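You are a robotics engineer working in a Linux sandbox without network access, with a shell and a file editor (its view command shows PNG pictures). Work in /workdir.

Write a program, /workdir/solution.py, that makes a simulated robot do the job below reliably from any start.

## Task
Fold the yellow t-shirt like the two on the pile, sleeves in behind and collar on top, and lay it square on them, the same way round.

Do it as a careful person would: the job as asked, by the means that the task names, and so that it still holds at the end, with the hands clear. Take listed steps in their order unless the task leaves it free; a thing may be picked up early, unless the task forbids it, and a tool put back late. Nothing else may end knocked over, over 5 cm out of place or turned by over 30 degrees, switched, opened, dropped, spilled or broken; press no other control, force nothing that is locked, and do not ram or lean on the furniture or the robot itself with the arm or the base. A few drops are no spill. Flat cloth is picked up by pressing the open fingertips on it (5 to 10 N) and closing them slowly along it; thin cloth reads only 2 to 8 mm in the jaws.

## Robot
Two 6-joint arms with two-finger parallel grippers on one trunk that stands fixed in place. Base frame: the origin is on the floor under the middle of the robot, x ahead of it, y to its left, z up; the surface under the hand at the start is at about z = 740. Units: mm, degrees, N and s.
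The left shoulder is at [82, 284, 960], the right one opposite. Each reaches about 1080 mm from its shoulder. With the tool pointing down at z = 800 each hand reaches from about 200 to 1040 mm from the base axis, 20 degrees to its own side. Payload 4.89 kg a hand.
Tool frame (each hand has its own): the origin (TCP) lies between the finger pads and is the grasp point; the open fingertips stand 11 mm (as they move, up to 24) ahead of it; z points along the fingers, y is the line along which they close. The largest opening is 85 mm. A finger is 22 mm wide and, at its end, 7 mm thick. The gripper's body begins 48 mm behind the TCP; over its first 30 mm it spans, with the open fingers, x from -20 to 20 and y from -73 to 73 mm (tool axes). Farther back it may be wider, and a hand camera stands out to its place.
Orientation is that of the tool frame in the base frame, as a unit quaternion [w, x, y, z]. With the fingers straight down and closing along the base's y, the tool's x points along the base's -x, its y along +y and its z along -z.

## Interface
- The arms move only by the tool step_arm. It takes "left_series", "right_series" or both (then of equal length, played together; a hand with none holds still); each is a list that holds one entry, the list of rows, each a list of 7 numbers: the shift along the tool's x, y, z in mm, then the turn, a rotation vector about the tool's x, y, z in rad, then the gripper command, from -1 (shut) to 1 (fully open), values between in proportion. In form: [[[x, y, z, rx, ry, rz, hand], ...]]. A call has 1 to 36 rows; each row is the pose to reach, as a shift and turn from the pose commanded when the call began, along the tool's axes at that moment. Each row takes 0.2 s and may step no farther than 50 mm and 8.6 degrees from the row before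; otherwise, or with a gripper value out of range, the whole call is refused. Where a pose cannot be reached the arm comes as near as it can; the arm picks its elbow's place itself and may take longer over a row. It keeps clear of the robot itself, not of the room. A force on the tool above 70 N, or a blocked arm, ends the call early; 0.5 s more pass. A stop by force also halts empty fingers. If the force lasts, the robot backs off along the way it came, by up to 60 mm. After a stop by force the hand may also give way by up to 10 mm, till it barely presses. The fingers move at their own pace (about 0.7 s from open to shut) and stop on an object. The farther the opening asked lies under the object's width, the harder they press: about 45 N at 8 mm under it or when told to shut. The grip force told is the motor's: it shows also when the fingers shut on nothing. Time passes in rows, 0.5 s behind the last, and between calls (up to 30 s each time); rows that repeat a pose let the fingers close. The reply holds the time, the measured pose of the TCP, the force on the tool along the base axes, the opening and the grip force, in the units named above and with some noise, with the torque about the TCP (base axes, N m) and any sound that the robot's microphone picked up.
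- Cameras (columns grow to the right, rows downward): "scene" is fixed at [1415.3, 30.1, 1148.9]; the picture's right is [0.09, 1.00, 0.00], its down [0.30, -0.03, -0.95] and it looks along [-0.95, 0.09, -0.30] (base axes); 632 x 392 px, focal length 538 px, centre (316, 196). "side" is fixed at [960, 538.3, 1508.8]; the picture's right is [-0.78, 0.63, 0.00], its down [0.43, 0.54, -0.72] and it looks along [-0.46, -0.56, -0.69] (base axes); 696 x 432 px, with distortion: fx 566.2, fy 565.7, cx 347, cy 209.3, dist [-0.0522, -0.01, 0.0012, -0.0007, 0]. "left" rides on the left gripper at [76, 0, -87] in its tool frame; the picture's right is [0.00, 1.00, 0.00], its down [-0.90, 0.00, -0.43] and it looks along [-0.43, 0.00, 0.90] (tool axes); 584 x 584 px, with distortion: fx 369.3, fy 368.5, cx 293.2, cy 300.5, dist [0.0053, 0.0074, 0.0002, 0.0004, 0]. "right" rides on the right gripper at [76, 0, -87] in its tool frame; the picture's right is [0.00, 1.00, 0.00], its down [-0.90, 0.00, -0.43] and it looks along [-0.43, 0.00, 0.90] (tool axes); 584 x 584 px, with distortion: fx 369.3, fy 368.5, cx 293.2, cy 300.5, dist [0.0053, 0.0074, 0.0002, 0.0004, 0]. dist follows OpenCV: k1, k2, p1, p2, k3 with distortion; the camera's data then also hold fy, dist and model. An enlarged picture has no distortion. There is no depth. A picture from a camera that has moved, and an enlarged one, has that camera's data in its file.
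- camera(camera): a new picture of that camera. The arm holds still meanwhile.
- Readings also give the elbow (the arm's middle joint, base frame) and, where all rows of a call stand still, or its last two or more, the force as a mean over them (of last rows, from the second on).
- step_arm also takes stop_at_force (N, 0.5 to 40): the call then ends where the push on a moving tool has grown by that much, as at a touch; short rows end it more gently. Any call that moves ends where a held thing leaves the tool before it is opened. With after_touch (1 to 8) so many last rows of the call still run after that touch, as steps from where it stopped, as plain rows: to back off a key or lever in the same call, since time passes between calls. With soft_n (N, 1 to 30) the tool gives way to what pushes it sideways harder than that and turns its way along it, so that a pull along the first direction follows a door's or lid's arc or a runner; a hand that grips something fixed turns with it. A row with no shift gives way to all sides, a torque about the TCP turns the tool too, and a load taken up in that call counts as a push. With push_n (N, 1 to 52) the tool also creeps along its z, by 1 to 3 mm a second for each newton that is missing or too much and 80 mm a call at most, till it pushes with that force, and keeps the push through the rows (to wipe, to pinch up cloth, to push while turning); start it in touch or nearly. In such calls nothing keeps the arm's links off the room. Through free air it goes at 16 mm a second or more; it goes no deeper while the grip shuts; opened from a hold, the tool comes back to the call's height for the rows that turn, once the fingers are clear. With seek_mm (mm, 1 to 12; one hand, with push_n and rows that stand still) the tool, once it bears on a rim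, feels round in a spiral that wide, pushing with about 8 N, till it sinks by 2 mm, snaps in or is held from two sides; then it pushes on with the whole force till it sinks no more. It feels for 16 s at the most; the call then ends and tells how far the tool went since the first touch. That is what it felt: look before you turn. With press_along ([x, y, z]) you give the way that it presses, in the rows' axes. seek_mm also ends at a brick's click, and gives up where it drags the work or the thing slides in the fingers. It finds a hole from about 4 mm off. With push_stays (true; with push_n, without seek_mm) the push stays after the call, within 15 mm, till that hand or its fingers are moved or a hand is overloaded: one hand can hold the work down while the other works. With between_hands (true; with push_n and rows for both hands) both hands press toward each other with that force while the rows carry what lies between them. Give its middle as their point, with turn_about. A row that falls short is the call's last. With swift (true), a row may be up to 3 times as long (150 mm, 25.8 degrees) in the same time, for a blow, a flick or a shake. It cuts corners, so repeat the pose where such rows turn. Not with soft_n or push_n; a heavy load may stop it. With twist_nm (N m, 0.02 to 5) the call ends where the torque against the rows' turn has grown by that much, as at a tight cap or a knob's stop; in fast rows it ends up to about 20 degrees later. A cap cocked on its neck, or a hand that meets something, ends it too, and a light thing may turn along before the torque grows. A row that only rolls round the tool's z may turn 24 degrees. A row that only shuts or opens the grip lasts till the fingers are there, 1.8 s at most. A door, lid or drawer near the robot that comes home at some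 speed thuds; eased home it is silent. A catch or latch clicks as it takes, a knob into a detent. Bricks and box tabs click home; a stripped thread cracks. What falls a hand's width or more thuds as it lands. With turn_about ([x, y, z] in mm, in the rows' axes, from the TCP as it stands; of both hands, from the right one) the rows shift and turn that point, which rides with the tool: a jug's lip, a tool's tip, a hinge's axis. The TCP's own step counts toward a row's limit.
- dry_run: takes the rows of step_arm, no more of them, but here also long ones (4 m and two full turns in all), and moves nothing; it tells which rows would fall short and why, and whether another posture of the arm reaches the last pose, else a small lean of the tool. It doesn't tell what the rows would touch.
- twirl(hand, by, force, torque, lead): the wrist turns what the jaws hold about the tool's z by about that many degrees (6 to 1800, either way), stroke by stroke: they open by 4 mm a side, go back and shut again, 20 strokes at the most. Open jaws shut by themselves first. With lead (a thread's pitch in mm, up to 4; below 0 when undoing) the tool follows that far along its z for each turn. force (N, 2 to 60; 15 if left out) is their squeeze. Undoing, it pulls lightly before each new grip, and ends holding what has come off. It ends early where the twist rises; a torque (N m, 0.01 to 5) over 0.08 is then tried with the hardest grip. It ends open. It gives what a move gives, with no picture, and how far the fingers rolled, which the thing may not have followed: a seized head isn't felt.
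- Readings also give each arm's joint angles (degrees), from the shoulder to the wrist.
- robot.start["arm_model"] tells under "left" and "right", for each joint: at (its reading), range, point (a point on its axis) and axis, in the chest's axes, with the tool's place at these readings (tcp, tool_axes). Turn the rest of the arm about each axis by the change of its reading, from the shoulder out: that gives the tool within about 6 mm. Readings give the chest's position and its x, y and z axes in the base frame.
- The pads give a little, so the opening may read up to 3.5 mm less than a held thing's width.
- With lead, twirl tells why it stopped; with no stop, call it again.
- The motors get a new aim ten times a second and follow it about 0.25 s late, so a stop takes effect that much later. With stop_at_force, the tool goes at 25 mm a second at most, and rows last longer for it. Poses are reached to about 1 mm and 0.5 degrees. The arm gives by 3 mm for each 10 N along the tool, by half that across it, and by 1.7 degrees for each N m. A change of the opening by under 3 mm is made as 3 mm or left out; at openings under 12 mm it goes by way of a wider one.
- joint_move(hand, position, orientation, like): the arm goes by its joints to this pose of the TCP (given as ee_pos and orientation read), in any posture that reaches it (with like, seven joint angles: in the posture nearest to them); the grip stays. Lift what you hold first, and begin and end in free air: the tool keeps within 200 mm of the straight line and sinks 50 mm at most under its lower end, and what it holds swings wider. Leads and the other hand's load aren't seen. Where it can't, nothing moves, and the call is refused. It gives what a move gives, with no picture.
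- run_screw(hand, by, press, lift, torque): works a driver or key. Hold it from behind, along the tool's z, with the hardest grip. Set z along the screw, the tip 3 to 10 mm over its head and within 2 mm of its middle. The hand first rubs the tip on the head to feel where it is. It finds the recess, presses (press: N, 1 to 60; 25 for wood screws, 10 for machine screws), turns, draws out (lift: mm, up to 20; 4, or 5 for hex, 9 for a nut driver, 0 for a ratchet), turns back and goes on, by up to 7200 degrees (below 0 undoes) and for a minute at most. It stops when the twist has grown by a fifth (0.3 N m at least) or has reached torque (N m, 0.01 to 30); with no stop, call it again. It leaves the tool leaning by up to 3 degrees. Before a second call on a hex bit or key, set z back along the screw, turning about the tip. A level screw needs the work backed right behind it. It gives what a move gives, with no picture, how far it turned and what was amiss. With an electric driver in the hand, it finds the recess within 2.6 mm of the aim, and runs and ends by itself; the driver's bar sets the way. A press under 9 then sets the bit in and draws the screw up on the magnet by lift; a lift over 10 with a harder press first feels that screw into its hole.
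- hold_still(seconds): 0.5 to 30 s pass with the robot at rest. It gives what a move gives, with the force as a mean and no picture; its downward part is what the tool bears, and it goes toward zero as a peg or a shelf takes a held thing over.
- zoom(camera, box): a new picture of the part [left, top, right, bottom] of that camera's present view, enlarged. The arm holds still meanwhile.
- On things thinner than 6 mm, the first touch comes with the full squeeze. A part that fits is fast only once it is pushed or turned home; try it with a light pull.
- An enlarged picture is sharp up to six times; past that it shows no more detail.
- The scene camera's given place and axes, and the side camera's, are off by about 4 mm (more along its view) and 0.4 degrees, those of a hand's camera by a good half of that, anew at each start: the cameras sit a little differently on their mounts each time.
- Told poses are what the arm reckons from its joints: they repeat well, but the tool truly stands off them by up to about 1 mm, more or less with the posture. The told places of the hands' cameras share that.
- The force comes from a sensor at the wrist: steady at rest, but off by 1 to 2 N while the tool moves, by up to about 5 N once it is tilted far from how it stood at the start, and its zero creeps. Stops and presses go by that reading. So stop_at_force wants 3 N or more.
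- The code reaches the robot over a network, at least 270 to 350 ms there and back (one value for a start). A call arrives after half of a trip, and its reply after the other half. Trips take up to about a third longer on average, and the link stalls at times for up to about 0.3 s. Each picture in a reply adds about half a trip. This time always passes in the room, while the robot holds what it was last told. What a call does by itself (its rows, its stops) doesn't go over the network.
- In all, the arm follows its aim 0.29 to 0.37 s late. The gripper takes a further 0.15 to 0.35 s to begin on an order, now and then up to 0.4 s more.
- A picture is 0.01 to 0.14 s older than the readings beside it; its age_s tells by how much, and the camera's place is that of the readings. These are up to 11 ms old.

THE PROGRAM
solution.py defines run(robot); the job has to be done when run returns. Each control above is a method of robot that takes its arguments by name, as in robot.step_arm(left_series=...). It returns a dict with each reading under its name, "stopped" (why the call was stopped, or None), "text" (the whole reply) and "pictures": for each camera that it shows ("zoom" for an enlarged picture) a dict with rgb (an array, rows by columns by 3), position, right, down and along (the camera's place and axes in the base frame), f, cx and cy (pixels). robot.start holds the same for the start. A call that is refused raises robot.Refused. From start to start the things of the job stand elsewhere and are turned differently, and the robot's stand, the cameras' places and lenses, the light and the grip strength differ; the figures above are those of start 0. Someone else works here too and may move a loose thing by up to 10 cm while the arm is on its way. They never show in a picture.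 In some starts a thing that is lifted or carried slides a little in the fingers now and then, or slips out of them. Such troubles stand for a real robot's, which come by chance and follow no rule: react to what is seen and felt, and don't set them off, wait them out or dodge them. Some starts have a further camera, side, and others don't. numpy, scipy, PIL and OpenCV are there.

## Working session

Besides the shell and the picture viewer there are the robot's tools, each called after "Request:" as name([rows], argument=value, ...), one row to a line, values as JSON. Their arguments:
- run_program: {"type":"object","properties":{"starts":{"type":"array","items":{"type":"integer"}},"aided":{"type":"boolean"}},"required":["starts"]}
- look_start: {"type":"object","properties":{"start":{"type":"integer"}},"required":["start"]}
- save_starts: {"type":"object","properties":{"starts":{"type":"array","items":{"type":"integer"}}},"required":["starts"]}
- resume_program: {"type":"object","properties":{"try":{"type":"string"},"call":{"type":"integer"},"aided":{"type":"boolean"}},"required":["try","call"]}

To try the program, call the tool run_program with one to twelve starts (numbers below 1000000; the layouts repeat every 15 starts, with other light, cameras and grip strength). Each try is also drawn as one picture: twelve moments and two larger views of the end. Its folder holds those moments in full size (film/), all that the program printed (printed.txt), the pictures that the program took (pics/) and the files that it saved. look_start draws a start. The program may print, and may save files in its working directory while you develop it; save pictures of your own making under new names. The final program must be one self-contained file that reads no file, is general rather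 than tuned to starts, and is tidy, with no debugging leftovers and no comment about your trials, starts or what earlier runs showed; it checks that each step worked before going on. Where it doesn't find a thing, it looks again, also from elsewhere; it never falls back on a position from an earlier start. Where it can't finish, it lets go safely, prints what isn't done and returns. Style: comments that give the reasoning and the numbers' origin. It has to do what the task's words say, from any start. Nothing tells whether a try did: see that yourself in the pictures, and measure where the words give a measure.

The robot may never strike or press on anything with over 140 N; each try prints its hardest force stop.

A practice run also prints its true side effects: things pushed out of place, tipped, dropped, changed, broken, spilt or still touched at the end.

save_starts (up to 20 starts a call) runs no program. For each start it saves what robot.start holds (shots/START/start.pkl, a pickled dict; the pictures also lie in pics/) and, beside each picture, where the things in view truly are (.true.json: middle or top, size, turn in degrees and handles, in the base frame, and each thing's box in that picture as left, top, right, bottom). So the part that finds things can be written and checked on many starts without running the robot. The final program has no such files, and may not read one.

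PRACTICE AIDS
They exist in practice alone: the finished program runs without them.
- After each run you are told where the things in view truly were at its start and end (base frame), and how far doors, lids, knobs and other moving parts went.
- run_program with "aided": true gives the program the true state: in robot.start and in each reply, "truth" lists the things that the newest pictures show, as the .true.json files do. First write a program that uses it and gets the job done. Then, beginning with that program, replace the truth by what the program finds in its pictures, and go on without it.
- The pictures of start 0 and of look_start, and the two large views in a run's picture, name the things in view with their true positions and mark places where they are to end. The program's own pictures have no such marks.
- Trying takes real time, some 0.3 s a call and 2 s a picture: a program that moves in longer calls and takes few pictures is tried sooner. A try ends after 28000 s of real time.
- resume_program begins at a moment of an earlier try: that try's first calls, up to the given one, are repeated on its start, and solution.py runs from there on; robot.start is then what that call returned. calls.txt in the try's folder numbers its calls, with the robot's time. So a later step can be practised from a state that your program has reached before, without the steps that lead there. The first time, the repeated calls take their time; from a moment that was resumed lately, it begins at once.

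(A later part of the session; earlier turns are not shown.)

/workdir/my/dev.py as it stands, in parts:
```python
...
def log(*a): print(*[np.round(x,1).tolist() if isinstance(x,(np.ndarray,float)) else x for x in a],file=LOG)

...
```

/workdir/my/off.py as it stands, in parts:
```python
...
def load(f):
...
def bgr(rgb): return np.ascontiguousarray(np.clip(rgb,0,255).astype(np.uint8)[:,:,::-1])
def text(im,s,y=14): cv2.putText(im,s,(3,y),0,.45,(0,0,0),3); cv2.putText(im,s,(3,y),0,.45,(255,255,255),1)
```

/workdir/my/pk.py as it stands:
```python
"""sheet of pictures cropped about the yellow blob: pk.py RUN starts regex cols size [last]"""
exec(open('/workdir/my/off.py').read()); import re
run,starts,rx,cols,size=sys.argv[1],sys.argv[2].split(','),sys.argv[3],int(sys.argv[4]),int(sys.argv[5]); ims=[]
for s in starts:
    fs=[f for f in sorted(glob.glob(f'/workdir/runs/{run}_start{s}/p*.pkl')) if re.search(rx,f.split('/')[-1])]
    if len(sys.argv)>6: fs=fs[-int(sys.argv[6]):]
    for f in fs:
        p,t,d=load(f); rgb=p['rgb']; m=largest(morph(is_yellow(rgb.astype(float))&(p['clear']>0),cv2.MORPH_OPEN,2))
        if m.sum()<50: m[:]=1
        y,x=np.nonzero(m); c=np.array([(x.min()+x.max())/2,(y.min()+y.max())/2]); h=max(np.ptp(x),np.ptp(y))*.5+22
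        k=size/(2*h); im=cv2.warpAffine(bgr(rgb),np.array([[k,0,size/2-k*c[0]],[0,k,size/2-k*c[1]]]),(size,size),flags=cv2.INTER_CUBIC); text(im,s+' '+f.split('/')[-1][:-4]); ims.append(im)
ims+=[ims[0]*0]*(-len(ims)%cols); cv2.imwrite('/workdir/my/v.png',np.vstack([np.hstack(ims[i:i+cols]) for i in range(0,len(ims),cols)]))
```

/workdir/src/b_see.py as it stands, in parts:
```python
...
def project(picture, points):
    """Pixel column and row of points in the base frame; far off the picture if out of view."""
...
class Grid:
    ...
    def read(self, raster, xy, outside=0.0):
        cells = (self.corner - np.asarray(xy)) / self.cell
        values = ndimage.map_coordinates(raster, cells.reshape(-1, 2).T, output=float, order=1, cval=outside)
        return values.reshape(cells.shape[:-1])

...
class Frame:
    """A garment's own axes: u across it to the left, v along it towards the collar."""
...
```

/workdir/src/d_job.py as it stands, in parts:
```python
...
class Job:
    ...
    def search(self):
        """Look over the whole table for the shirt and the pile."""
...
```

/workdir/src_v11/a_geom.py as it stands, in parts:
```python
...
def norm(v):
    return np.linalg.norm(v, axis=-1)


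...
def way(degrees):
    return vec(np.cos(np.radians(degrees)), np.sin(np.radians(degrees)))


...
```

View /workdir/my/v.png

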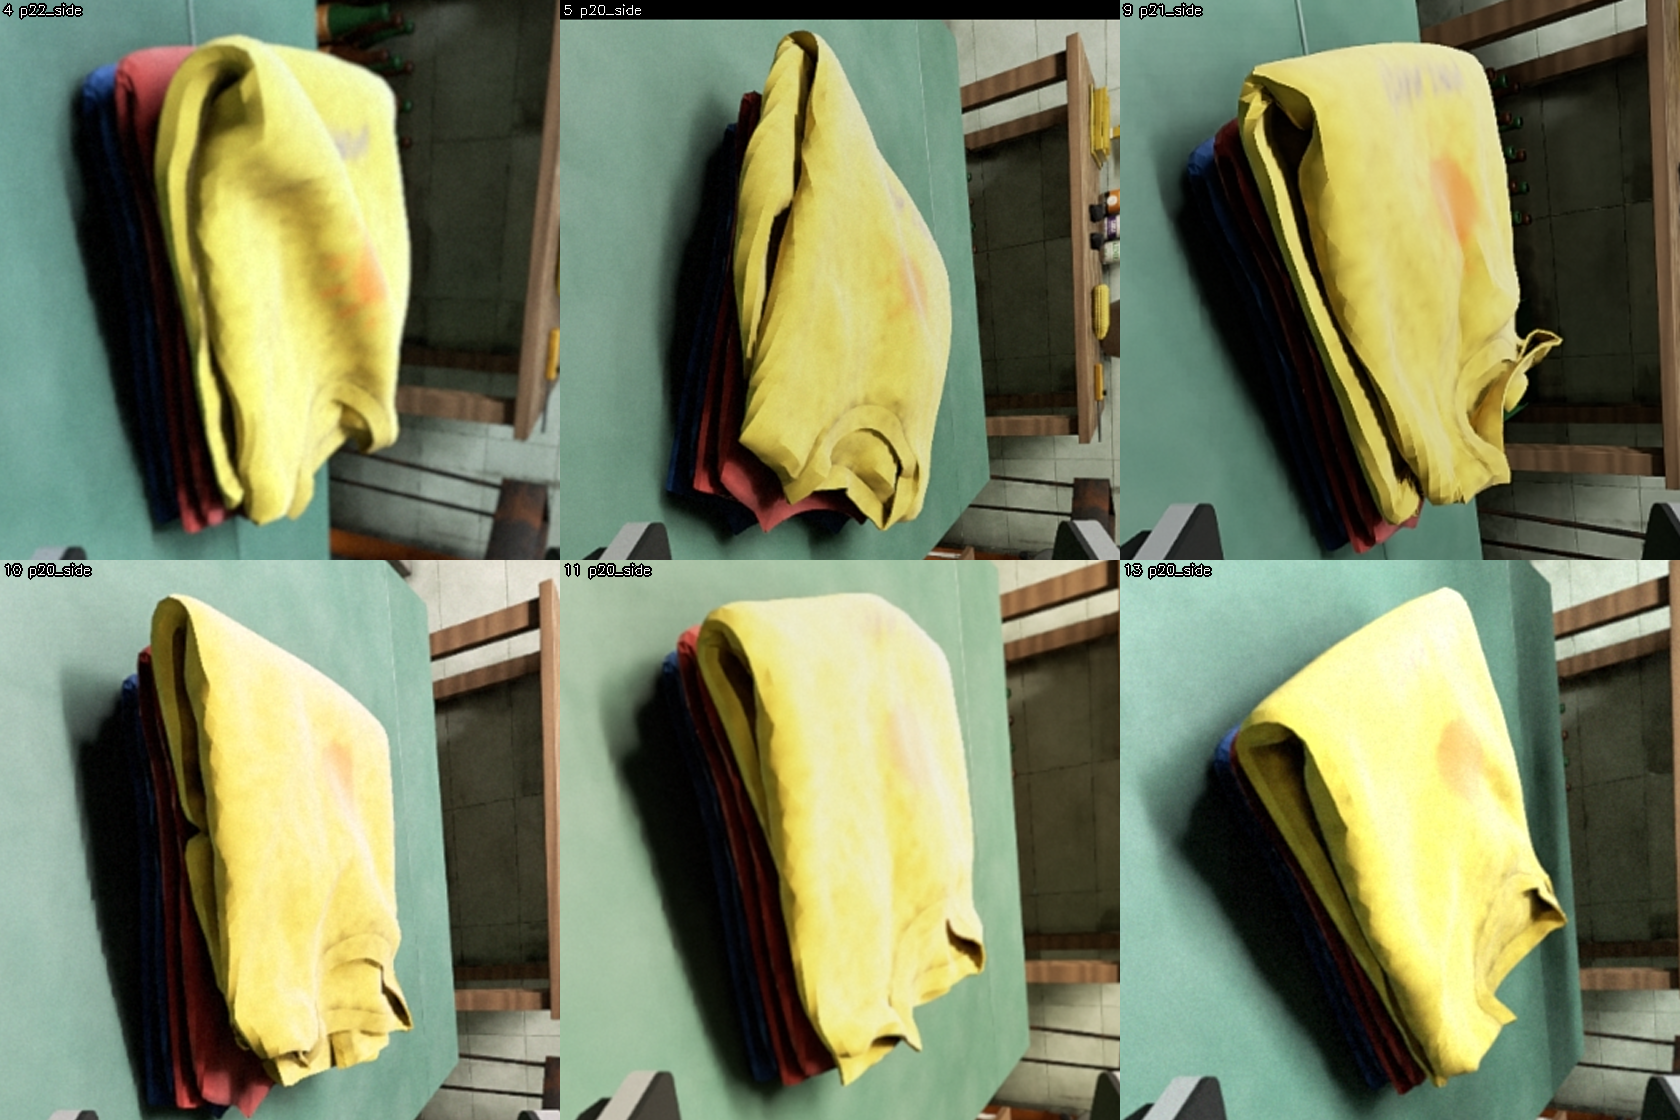

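```bash
cd /workdir; for s in 3 12; do echo == $s; grep -B4 -A1 'MISHAP' runs/013_start$s/log.txt | grep -v '^pic\|^MISHAP' | cut -c1-190; done; rm -f my/v.png; python my/pk.py 013 3,7,12 '_o' 10 190
```

```text
== 3
plan_lay ([760.0, -200.0], 40, (0, 0))
t=91.8 #39 real=70 | l28 [540, -305, 766] F=[2.1, 0.6, 8.6] w=6.6 | r28 [544, -560, 766] F=[2.3, 0.2, 9.8] w=3.1 
t=95.3 #40 real=62 | l13 [349, -379, 1182] F=[-0.4, -1.1, -1.9] w=6.2 | r13 [511, -574, 1184] F=[-0.3, 0.2, -1.2] w=3.1 
t=97.3 #41 real=29 | l2 [335, -362, 1182] F=[-0.4, -1.6, -1.2] w=0.0 | r2 [526, -592, 1184] F=[-0.5, 0.4, -1.0] w=3.1 stopped in row 2 (left hand): the held thing left the tool; the commande
t=99.4 #42 real=29 | l3 [334, -361, 1190] F=[-0.4, -1.4, -1.2] w=35.9 
--
plan_lay ([330.0, -410.0], 180, (0, 0))
t=142.7 #56 real=179 | l28 [440, -268, 770] F=[-1.1, -2.3, 17.6] w=8.6 | r28 [548, -616, 766] F=[-2.3, 1.4, 10.5] w=8.6 
t=146.4 #57 real=89 | l14 [683, -226, 1103] F=[-0.7, -0.6, 1.1] w=6.6 | r14 [681, -592, 1104] F=[-1.4, 0.6, 0.6] w=7.4 
t=148.1 #58 real=30 | l3 [682, -204, 1102] F=[-0.1, 0.2, 1.0] w=6.2 | r3 [681, -615, 1103] F=[-1.1, -0.6, 0.5] w=0.0 stopped in row 2 (right hand): the held thing left the tool; the commande
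t=150.2 #59 real=27 | r3 [681, -614, 1111] F=[-0.8, -0.8, 0.1] w=35.9 
--
plan_lay ([330.0, -410.0], 180, (0, 0))
t=197.1 #74 real=180 | l33 [457, -185, 770] F=[2.2, 1.2, 16.2] w=9.0 | r33 [561, -479, 765] F=[-3.5, 0.4, 11.8] w=4.7 
t=200.8 #75 real=56 | l13 [681, -252, 1105] F=[-0.9, 0.5, 0.8] w=7.0 | r13 [681, -568, 1104] F=[-1.1, -0.2, 0.0] w=4.3 
t=203.2 #76 real=29 | l6 [681, -214, 1106] F=[-0.5, 0.4, 0.7] w=7.0 | r6 [680, -606, 1104] F=[-0.1, -0.3, 0.2] w=0.0 stopped in row 4 (right hand): the held thing left the tool; the commande
t=206.0 #77 real=24 | r3 [681, -608, 1112] F=[-0.6, -0.5, 0.4] w=35.9 
--
plan_lay ([330.0, -410.0], 180, (0, 0))
t=265.6 #92 real=283 | l29 [445, -187, 767] F=[1.4, 1.8, 10.9] w=32.0 | r29 [507, -518, 766] F=[-0.1, 0.3, 3.7] w=5.5 
t=269.4 #93 real=39 | l11 [681, -240, 1104] F=[-0.7, 0.7, 1.4] w=8.6 | r11 [680, -579, 1103] F=[-0.9, -0.2, -0.4] w=3.9 
t=271.4 #94 real=20 | l4 [681, -222, 1103] F=[-0.8, -0.8, 1.4] w=8.6 | r4 [681, -598, 1103] F=[-0.5, 0.8, -0.1] w=3.9 stopped in row 3 (left hand): the force on the tool changed by as much a
t=273.7 #95 real=23 | l3 [681, -221, 1112] F=[-0.8, 0.4, 0.9] w=36.3 
== 12
t=91.9 #38 real=62 | l27 [521, -205, 767] F=[1.8, 0.6, 7.7] w=3.7 | r27 [514, -468, 766] F=[2.5, 0.6, 9.6] w=4.7 
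t=95.6 #39 real=73 | l13 [267, -306, 1184] F=[-2.0, -1.4, 1.0] w=3.1 | r13 [435, -507, 1184] F=[-0.7, -0.5, -0.6] w=4.3 
t=97.4 #40 real=28 | l2 [255, -293, 1184] F=[-0.3, -3.5, 1.5] w=3.1 | r2 [447, -522, 1184] F=[-2.3, 1.1, 0.8] w=4.3 
t=99.3 #41 real=26 | l2 [240, -275, 1184] F=[-1.9, -1.6, 0.6] w=3.1 | r2 [461, -539, 1184] F=[-0.9, -0.6, 0.8] w=0.0 stopped in row 2 (right hand): the held thing left the tool; the commande
t=102.8 #42 real=28 | l12 [419, 220, 1188] F=[0.1, 0.1, -0.4] w=3.1 | r12 [461, -539, 1184] F=[-0.9, 0.4, 0.4] w=0.0 
--
t=374.8 #124 real=31 | r15 [666, -122, 850] F=[-0.1, 0.6, 0.4] w=22.3 
t=377.4 #125 real=4 | r8 [571, -227, 1196] F=[0.0, -0.1, 0.3] w=85.2 
t=386.1 #128 real=34 | r24 [342, -192, 769] F=[-0.8, 0.6, 12.4] w=0.0 
t=388.9 #129 real=19 | r5 [342, -193, 914] F=[0.2, -0.3, 0.4] w=36.0 
```

View /workdir/my/v.png

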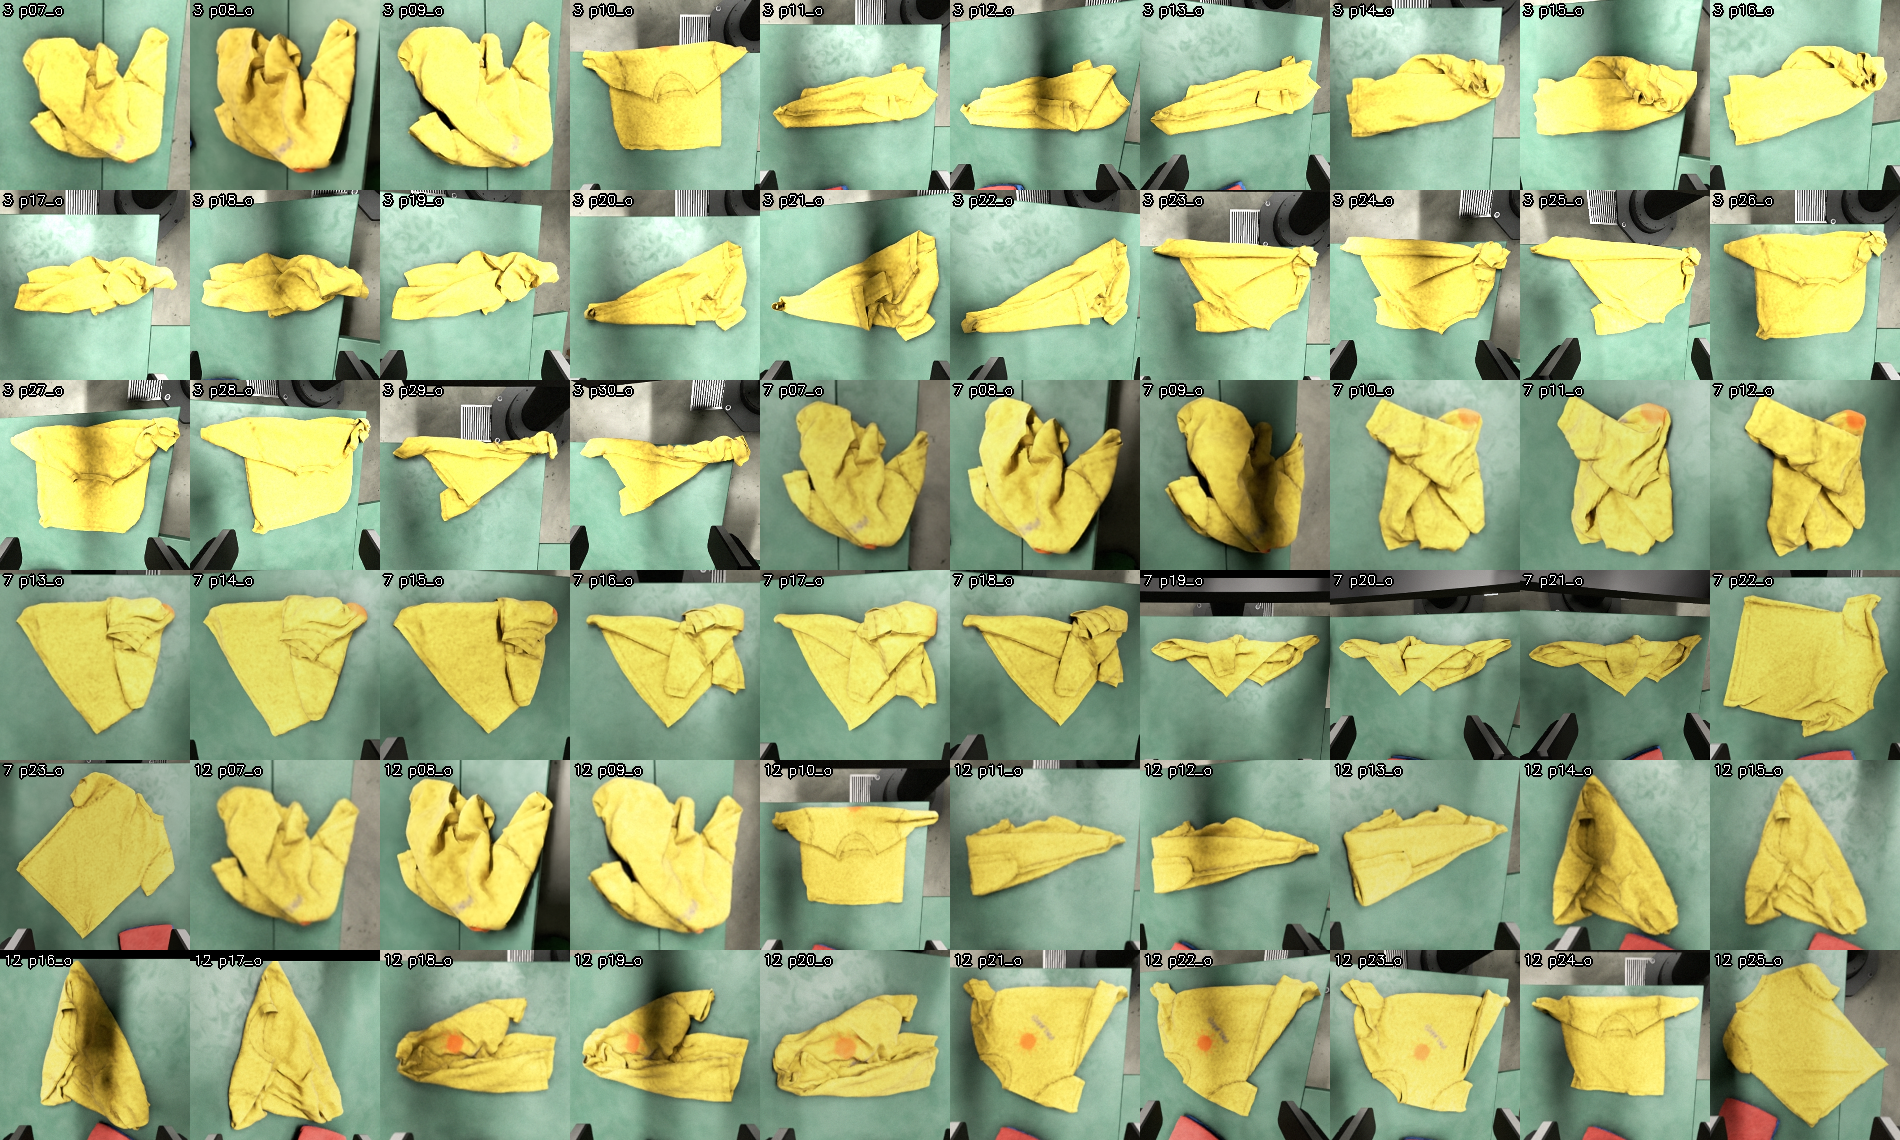

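```bash
cd /workdir; cat > my/d14.py <<'EOF'
import re,sys,glob,ast,numpy as np
for d in sorted(glob.glob(f'runs/{sys.argv[1]}_start*'),key=lambda s:int(s.split('start')[1])):
    L=open(d+'/log.txt').read().split('\n'); n=0
    for i,l in enumerate(L):
        if l.startswith('plan_lay ('):
            n+=1
            if n>int(sys.argv[2]): break
            out=[]
            for m in L[i+1:i+7]:
                r=re.findall(r'\| ([lr])(\d+) (\[.*?\]) F=(\[.*?\]) w=([\d.]+)',m)
                if len(r)<2: break
                p=[np.array(ast.literal_eval(x[2])) for x in r]; f=[np.array(ast.literal_eval(x[3])) for x in r]; u=(p[1]-p[0])/np.linalg.norm(p[1]-p[0])
                out.append('%d T%.1f/%.1f w%s/%s%s'%(np.linalg.norm(p[1]-p[0]),f[0]@u,-f[1]@u,r[0][4],r[1][4],' STOP' if 'force' in m else ' SLIP' if 'left the' in m else ''))
                if float(r[0][4])>20 and float(r[1][4])>20: out.pop(); break
            print(d.split('start')[1],n,' | '.join(out))
EOF
python my/d14.py 013 2
```

```text
0 1 
2 1 
3 1 210 T-2.2/1.8 w6.2/8.2 | 213 T-0.7/0.0 w6.2/7.0 | 436 T0.4/0.2 w6.2/7.0 | 479 T2.8/2.5 w4.3/6.6 STOP
3 2 255 T-0.6/0.2 w6.6/3.1 | 253 T0.6/0.4 w6.2/3.1 | 298 T1.0/0.6 w0.0/3.1 SLIP
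4 1 221 T0.6/1.6 w5.7/5.2 | 223 T-0.5/-0.3 w5.2/4.7 | 433 T2.0/2.6 w5.2/4.7 | 457 T2.8/2.8 w5.2/4.7 STOP
4 2 256 T0.2/0.0 w2.3/2.9 | 257 T-1.3/0.5 w2.3/2.9 | 291 T1.2/1.8 w2.3/2.9 STOP
5 1 215 T-1.1/0.2 w6.0/6.4 | 217 T0.6/-1.0 w5.6/6.4 | 433 T1.7/-0.6 w5.6/6.4 | 478 T2.2/0.2 w5.6/4.1 | 501 T4.0/1.6 w5.6/4.1 STOP
5 2 272 T0.5/0.6 w5.2/3.2 | 272 T-0.4/-0.0 w3.6/3.2 | 299 T1.1/2.8 w3.6/3.2 | 311 T3.3/4.0 w3.6/3.2 STOP
7 1 167 T-1.4/1.3 w8.7/5.3 | 162 T1.0/0.8 w7.3/3.6 | 195 T2.2/1.7 w7.3/3.6 STOP
7 2 239 T-1.6/-0.3 w9.2/5.6 | 239 T1.0/-0.1 w8.4/3.1 | 292 T2.2/0.8 w8.4/3.1 STOP
8 1 219 T-0.2/1.4 w4.4/6.8 | 219 T-0.4/-0.5 w4.0/6.4 | 434 T1.7/1.6 w4.0/4.4 | 446 T3.0/2.4 w4.0/4.4 STOP
8 2 262 T0.4/-0.1 w2.4/2.8 | 260 T0.4/-0.4 w2.4/2.8 | 298 T3.5/2.5 w2.4/2.8 STOP
9 1 193 T-0.8/2.0 w7.7/6.4 | 197 T-1.4/-0.3 w4.8/6.1 | 429 T0.5/1.3 w4.8/6.1 STOP
9 2 259 T0.2/0.4 w3.2/2.9 | 260 T-0.2/-0.3 w3.2/2.9 | 294 T2.3/1.8 w3.2/2.9 STOP
10 1 182 T-0.5/1.4 w3.6/7.2 | 184 T-0.5/-0.1 w3.6/6.8 | 432 T1.6/1.2 w3.6/6.8 | 456 T0.6/0.2 w3.6/6.4 STOP
10 2 262 T-0.3/-0.7 w2.8/2.8 | 264 T1.4/0.3 w2.8/2.8 | 296 T4.0/2.8 w2.8/2.8 STOP
11 1 183 T-1.4/0.7 w4.8/4.8 | 183 T1.7/1.7 w4.8/4.8 | 427 T2.5/2.4 w4.8/4.8 STOP
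11 2 247 T0.4/-0.7 w2.9/3.6 | 245 T-2.8/-0.3 w2.5/2.9 | 289 T-0.5/2.5 w2.5/2.9 STOP
12 1 195 T-1.8/1.5 w7.8/5.9 | 193 T-2.6/1.1 w6.8/5.3 | 400 T-1.0/2.6 w6.8/5.3 STOP
12 2 263 T-0.7/0.7 w3.7/4.7 | 261 T-0.2/0.1 w3.1/4.3 | 298 T2.5/2.3 w3.1/4.3 | 344 T0.0/0.1 w3.1/0.0 SLIP
13 1 208 T-0.7/1.4 w4.8/4.8 | 208 T-1.2/0.3 w4.5/4.5 | 429 T1.2/1.4 w4.5/4.5 STOP
13 2 258 T0.7/0.2 w3.2/4.0 | 260 T-0.4/0.7 w3.2/4.0 | 296 T3.3/3.2 w3.2/4.0 STOP
```

```bash
cd /workdir; cat my/e11.py | cut -c1-250; for s in 4 5 9 10 11 13; do echo == $s; grep -B5 '^stack' runs/013_start$s/log.txt | grep '^t=' | tail -3 | cut -c1-150;  grep -B5 '^fold_hem' runs/013_start$s/log.txt | grep '^t=.*|.*|' | cut -c1-150; done; rm -f my/v.png; python my/pk.py 013 4,5,9,10,11,13,7,12 'half' 4 470 1
```

```text
from functools import partial
_pl=Job.plan_lay
def plan_lay(s,g,hold,natural):
    r=_pl(s,g,hold,natural); log('lay',r and (r[2].tolist(),r[3],r[4],round(s.cost))); return r
Job.plan_lay=plan_lay
_mi=Mishap.__init__
def mi(s,*a): log('MISHAP',*a); _mi(s,*a)
Mishap.__init__=mi
_fl=Job.is_flat
def fl(s,c,h):
    r=_fl(s,c,h); log('flat?',r,h.fault,h.width,c.area/1000,c.reach(h.frame.origin,h.frame.axis)); return r
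Job.is_flat=fl
def middle(cloth,frame,side,half,width,length,share=.48,extra=8):
    v=share*length; out=cloth.reach(frame.at(0,v),side*frame.across)
    return frame.at(side*out,v),-side*frame.across,frame.at(side*(2*(half-extra)-out+9),v),18,17
def sleeve2(cloth,frame,side,half,width,length):
    u,v=frame.own(cloth.edge); sc=ndimage.gaussian_filter1d(np.where(v>.55*length,side*u+.15*v,0),6,mode='wrap'); k=np.argmax(sc)
    return cloth.edge[k],-side*frame.across,frame.at(side*(2*(half-4)-195+9),.75*length),22,21
S,Cn=Job.sleeve,Job.corner
V={1:[partial(S,share=.76),Cn],2:[partial(S,share=.69),Cn],3:[partial(S,share=.73,slant=-14),Cn],4:[middle,sleeve2,Cn],5:[partial(middle,share=.25),sleeve2,Cn],6:[partial(S,share=.73,slant=-6),partial(Cn,up=56)]}
VAR={0:(1,2,36),2:(3,4,26),3:(5,6,36),4:(2,1,26),5:(4,3,36),7:(6,5,26),8:(1,3,36),9:(3,2,46),10:(2,6,36),12:(4,1,46),13:(6,4,36),14:(3,3,26)}
def fold_sides(self,cloth,hem,var):
    frame, half = hem.frame, (self.pile.width + RIM) / 2
    length = cloth.reach(frame.origin, frame.axis)
    for side,vv in zip((1,-1),var):
        for n,part in enumerate(V[vv]):
            for tries in range(2):
                fold = part(cloth, frame, side, half, hem.width, length)
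                if side * frame.own(fold[0])[0] < half + 25: break
                self.fold(*fold[:3], -side * frame.across, fold[3] + 3 * tries, fold[4])
                u, v = frame.own(cloth.edge[::4]); TAG[0]=f'f{"LR"[side<0]}v{vv}n{n}'
                cloth = self.see_shirt(560, 8)
                f2, misfit = cloth.follow(frame, u[side * u < 30], v[side * u < 30]); log('shift',np.array(frame.own(f2.origin)),bearing(f2.axis)-bearing(frame.axis),misfit); frame=f2
    return cloth, frame.axis
def run(robot):
    global BITE
    spy=Spy(robot,330); job=Job(spy); sid=start_id(robot); var=VAR.get(sid%15,VAR[0]); log('start',sid,var); H=job.hands; BITE=var[2]
    try:
        job.survey(); P=job.pile; log('pile',P.frame.origin,bearing(P.frame.axis),P.width,P.length,P.top,'level',job.level,job.main,spy.pile and (spy.pile['centre'],spy.pile['yaw']))
        cv2.imwrite('table.png',np.clip(job.table+128,0,255).astype(np.uint8))
        TAG[0]='o'; cloth,hem=job.open_out(); log('frame',hem.frame.origin,bearing(hem.frame.axis),hem.width)
        cloth,axis=fold_sides(job,cloth,hem,var[:2]); f,w,l=cloth.oblong(axis); log('strip',f.origin,bearing(f.axis),w,l)
        if sid%15 in(0,4,9,13):
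            for s in(1,-1):
                d=H.pinch_pose(job.main,f.at(s*40,l/2-115),job.level+9,bearing(f.axis)+90,45)
                if d is not None: H.move({job.main:[altered(d,z=d[Z]+80),altered(d,z=d[Z]+30),altered(d,z=d[Z]+10),d,altered(d,z=d[Z]+.1),altered(d,z=d[Z]+.2),altered(d,z=d[Z]+30),altered(d,z=d[Z]+80)]})
            TAG[0]='fpress'; cloth=job.see_shirt(560,8)
        TAG[0]='half'; cloth,axis=job.fold_hem(cloth,axis); f,w,l=cloth.oblong(axis); log('pack',f.origin,bearing(f.axis),w,l)
        TAG[0]='side'; H.look(lift(job.shirt_at,job.level+15),150,aside=-260*f.across*np.sign(f.across[1])*(1 if job.main=='right' else -1),hands=(job.main,))
        job.carry(cloth,axis); TAG[0]='end'
        cloth=job.see_shirt(480,58); f,w,l=cloth.oblong(P.frame.axis); log('end',np.array(P.frame.own(f.origin)),bearing(f.axis)-bearing(P.frame.axis),w,l)
        TAG[0]='last'; H.look(lift(job.shirt_at,job.level+55),120,aside=vec(-60,-280),hands=('right',))
    except TimeUp: log('time up')
    except Exception: log(traceback.format_exc())
== 4
t=258.6 #90 real=3 | r7 [596, -377, 1156] F=[0.8, 0.7, 0.2] w=85.3 
t=272.8 #93 real=133 | l32 [445, -370, 772] F=[-3.2, 0.2, 11.9] w=4.7 | r32 [554, -476, 772] F=[-3.4, -3.9, 18.7] w=4.7 
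t=281.3 #94 real=126 | l34 [917, -109, 893] F=[-0.5, 2.5, -0.8] w=33.5 | r34 [940, -269, 899] F=[0.1, -0.3, 0.7] w=33.5 
t=187.3 #67 real=48 | l32 [651, -168, 768] F=[1.7, 1.6, 5.4] w=3.1 | r32 [756, -279, 770] F=[1.2, 2.5, 11.0] w=4.4 
t=194.6 #68 real=102 | l29 [429, -381, 869] F=[0.3, 0.6, -0.3] w=21.6 | r29 [530, -491, 869] F=[-0.1, -0.4, 0.4] w=22.4 
t=198.6 #69 real=7 | l14 [420, 220, 1144] F=[-0.2, -0.8, -0.5] w=21.6 | r14 [531, -491, 870] F=[0.3, 0.0, 0.7] w=22.4 
== 5
t=208.5 #77 real=3 | r7 [494, -176, 1156] F=[0.1, 0.0, 0.3] w=85.3 
t=222.8 #80 real=99 | l31 [350, -159, 770] F=[-4.3, -1.2, 17.1] w=19.2 | r31 [441, -273, 768] F=[-4.6, -3.6, 21.9] w=5.6 
t=231.6 #81 real=153 | l35 [908, -214, 891] F=[-1.3, -2.1, 2.0] w=34.4 | r35 [872, -363, 899] F=[-0.5, -0.1, 0.0] w=33.6 
t=184.3 #68 real=46 | l32 [599, 71, 769] F=[2.9, 2.3, 12.8] w=3.2 | r32 [704, -33, 769] F=[1.8, 2.2, 9.9] w=2.0 
t=191.4 #69 real=70 | l27 [318, -188, 868] F=[-0.3, -0.6, -0.3] w=22.4 | r27 [424, -292, 870] F=[-0.1, -0.2, -0.1] w=22.0 
t=194.8 #70 real=5 | l11 [420, 220, 1144] F=[-0.6, -0.6, -0.2] w=22.4 | r11 [424, -292, 870] F=[-0.3, -0.1, -0.2] w=22.0 
== 9
t=238.0 #82 real=2 | r6 [625, -380, 1156] F=[-0.5, 0.1, -0.6] w=84.8 
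t=247.9 #85 real=49 | l32 [477, -366, 770] F=[-2.2, -1.8, 13.0] w=8.0 | r32 [579, -479, 770] F=[-4.7, -2.5, 15.7] w=5.1 
t=256.2 #86 real=137 | l33 [902, -98, 896] F=[0.5, 1.2, -0.3] w=34.4 | r33 [946, -250, 899] F=[-0.8, 0.3, -0.2] w=33.9 
t=184.8 #66 real=48 | l32 [679, -178, 769] F=[1.7, 2.1, 6.8] w=3.2 | r32 [786, -286, 769] F=[0.8, 2.5, 8.4] w=7.2 
t=191.6 #67 real=80 | l27 [474, -385, 869] F=[0.3, 1.3, -0.9] w=22.4 | r27 [580, -491, 868] F=[-0.6, 0.1, -0.1] w=22.1 
t=195.4 #68 real=7 | l14 [419, 220, 1144] F=[0.7, 0.5, -0.9] w=22.4 | r14 [580, -492, 868] F=[-0.8, 0.3, -0.1] w=22.1 
== 10
t=211.0 #76 real=3 | r8 [471, -180, 1156] F=[-0.5, -0.3, 0.1] w=85.2 
t=225.3 #79 real=128 | l32 [321, -170, 772] F=[-3.8, -2.9, 17.1] w=5.2 | r32 [418, -278, 769] F=[-1.3, -1.4, 15.7] w=12.0 
t=234.1 #80 real=131 | l36 [878, -211, 892] F=[-0.2, -1.4, 1.2] w=34.0 | r36 [881, -367, 896] F=[-0.9, -0.3, -0.5] w=34.4 
t=187.1 #67 real=44 | l32 [588, 65, 769] F=[1.1, 2.0, 8.4] w=3.6 | r32 [684, -44, 769] F=[1.2, 1.8, 10.0] w=2.8 
t=194.2 #68 real=58 | l27 [301, -190, 871] F=[0.1, 0.1, -0.8] w=22.4 | r27 [396, -298, 871] F=[-0.4, -0.2, -0.1] w=21.6 
t=197.5 #69 real=9 | l11 [420, 220, 1144] F=[-0.4, -0.3, -0.6] w=22.4 | r11 [397, -298, 871] F=[-0.1, 0.0, -0.1] w=21.6 
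== 11
t=209.5 #75 real=4 | r8 [462, -170, 1156] F=[0.1, -0.9, -0.7] w=84.7 
t=219.7 #78 real=51 | l32 [322, -154, 767] F=[-3.5, -0.5, 10.8] w=25.6 | r32 [421, -262, 767] F=[-3.5, -1.7, 13.6] w=25.3 
t=228.1 #79 real=158 | l33 [841, -158, 896] F=[-1.7, 0.8, -0.5] w=34.0 | r33 [872, -307, 898] F=[-0.9, -1.3, -0.6] w=34.4 
t=185.5 #66 real=46 | l32 [582, 70, 769] F=[0.4, 2.6, 8.3] w=2.9 | r32 [682, -35, 769] F=[1.7, 1.6, 8.3] w=4.0 
t=192.5 #67 real=74 | l27 [291, -177, 870] F=[-1.0, -0.4, -0.9] w=21.7 | r27 [389, -283, 869] F=[-0.5, -0.2, 0.0] w=21.7 
t=195.8 #68 real=5 | l11 [420, 220, 1145] F=[-1.9, 0.1, -0.2] w=21.7 | r11 [389, -283, 870] F=[0.1, -0.4, 0.0] w=21.7 
== 13
t=232.7 #84 real=54 | l32 [412, 28, 769] F=[-4.3, 4.3, 24.1] w=10.0 | r32 [312, -74, 771] F=[-3.6, 3.7, 20.4] w=8.0 
t=241.6 #85 real=145 | l36 [826, 182, 875] F=[0.3, -0.7, 0.2] w=34.5 | r36 [882, 44, 877] F=[-0.7, -0.5, -0.3] w=33.5 
t=242.8 #86 real=6 | l1 [824, 181, 897] F=[0.1, -0.5, 0.3] w=34.5 | r1 [881, 44, 899] F=[-0.1, -0.7, -0.5] w=33.5 
t=198.2 #72 real=41 | l32 [650, -216, 768] F=[2.4, -0.8, 8.8] w=1.5 | r32 [555, -320, 768] F=[2.4, -2.4, 12.4] w=4.5 
t=205.3 #73 real=76 | l28 [375, 61, 867] F=[-1.1, 0.1, -1.2] w=21.5 | r28 [280, -44, 868] F=[-0.3, 0.9, -1.6] w=22.0 
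t=208.2 #74 real=4 | l9 [375, 61, 867] F=[-0.7, -0.1, -0.6] w=21.5 | r9 [419, -340, 1145] F=[0.0, 0.1, -0.6] w=22.0 
```

View /workdir/my/v.png

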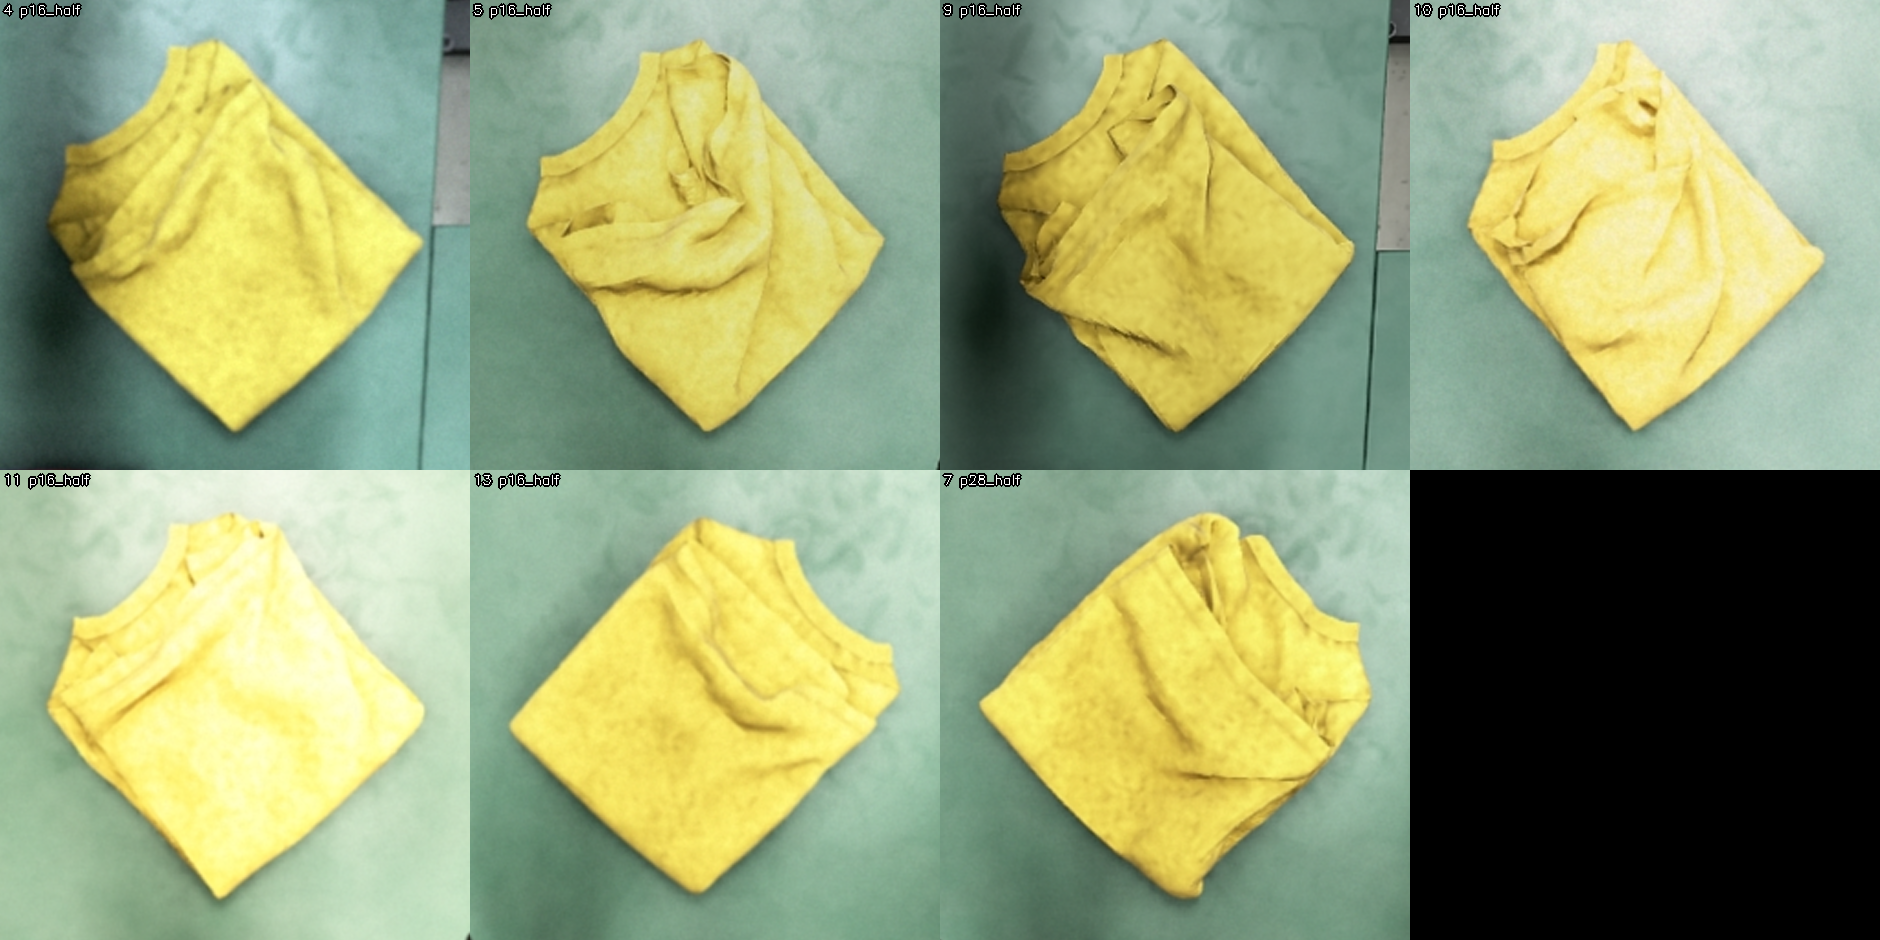

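```bash
cd /workdir; cat my/off.py | head -30; cat > my/rs.py <<'EOF'
"""rectified sheet in the shirt's frame: rs.py RUN starts regex cols scale"""
exec(open('/workdir/my/off.py').read()); import re,ast
run,starts,rx,cols,k=sys.argv[1],sys.argv[2].split(','),sys.argv[3],int(sys.argv[4]),float(sys.argv[5]); ims=[]
W=int(sys.argv[6]) if len(sys.argv)>6 else 170
for s in starts:
    F=None; d=f'/workdir/runs/{run}_start{s}/'
    for l in open(d+'log.txt'):
        m=re.match(r'open_out (\[.*?\]) (\S+)',l)
        if m: F=Frame(ast.literal_eval(m[1]),way(float(m[2])))
        if l.startswith('pic') and F is not None and re.search(rx,l.split()[1]):
            p,t,_=load(d+l.split()[1]+'.pkl'); u,v=np.meshgrid(np.arange(W,-W,-1/k),np.arange(450,-25,-1/k))
            xy=F.origin+u[...,None]*F.across+v[...,None]*F.axis; c,r=project(p,np.dstack([xy,np.full(u.shape,746.)]))
            im=cv2.remap(bgr(p['rgb']),c.astype('f4'),r.astype('f4'),cv2.INTER_CUBIC); g=im.astype('f4'); im=np.clip(g+1.2*(g-cv2.GaussianBlur(g,(0,0),6*k))-25,0,255).astype('u1')
            for uu in(-95,0,95): im[::6,int((W-uu)*k)]=(255,0,0)
            text(im,s+' '+l.split()[1]); ims.append(im)
ims+=[ims[0]*0]*(-len(ims)%cols); cv2.imwrite('/workdir/my/v.png',np.vstack([np.hstack(ims[i:i+cols]) for i in range(0,len(ims),cols)]))
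EOF
rm -f my/v.png; python my/rs.py 013 4,5,9,10,11,13 'p1[2345]_f' 8 0.68 175
```

```text
import pickle,glob,sys,json
exec(open('/workdir/src/a_geom.py').read()); exec(open('/workdir/src/b_see.py').read())
sys.path.insert(0,'/workdir/my'); from montage import mont
ST=pickle.load(open('/workdir/shots/0/start.pkl','rb'))
ARMS={h:Arm(ST['arm_model'][h],np.array(ST['chest position'])) for h in HANDS}
def qR(q): return Rotation.from_quat(np.roll(q,-1)).as_matrix()
def prep(p,r,h=None):
    if h is None: h=min(HANDS,key=lambda h:norm(np.array(r[h+'_ee_pos'])-p['position']))
    o=HANDS[h=='left']
    p['clear']=clear_of_robot(p,np.array(r[h+'_ee_pos']),qR(r[h+'_orientation']),r[h+'_grip_width'],ARMS[o].solve(np.array(r[o+'_ee_pos']),qR(r[o+'_orientation']))[0]); return p
def load(f):
    d=pickle.load(open(f,'rb')); p=d['pic']; p['rgb']=cv2.imdecode(p['rgb'],1)
    if p.get('clear') is None:
        if 'left_ee_pos' in d.get('read',{}): prep(p,d['read'])
        else:
            L=np.radians(CAMERA_LEAN); y=p['right']; z=np.cos(L)*p['along']-np.sin(L)*p['down']; z=unit(z); x=np.cross(y,z); R=np.stack([x,y,z],1)
            p['clear']=clear_of_robot(p,p['position']-R@CAMERA,R,85,{})
    elif p['clear'].ndim==1: p['clear']=cv2.imdecode(p['clear'],0)
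    return p,d.get('truth'),d
def px(g,xy): return tuple(int(round(v)) for v in ((g.corner-xy)/g.cell)[::-1])
def bgr(rgb): return np.ascontiguousarray(np.clip(rgb,0,255).astype(np.uint8)[:,:,::-1])
def text(im,s,y=14): cv2.putText(im,s,(3,y),0,.45,(0,0,0),3); cv2.putText(im,s,(3,y),0,.45,(255,255,255),1)
```

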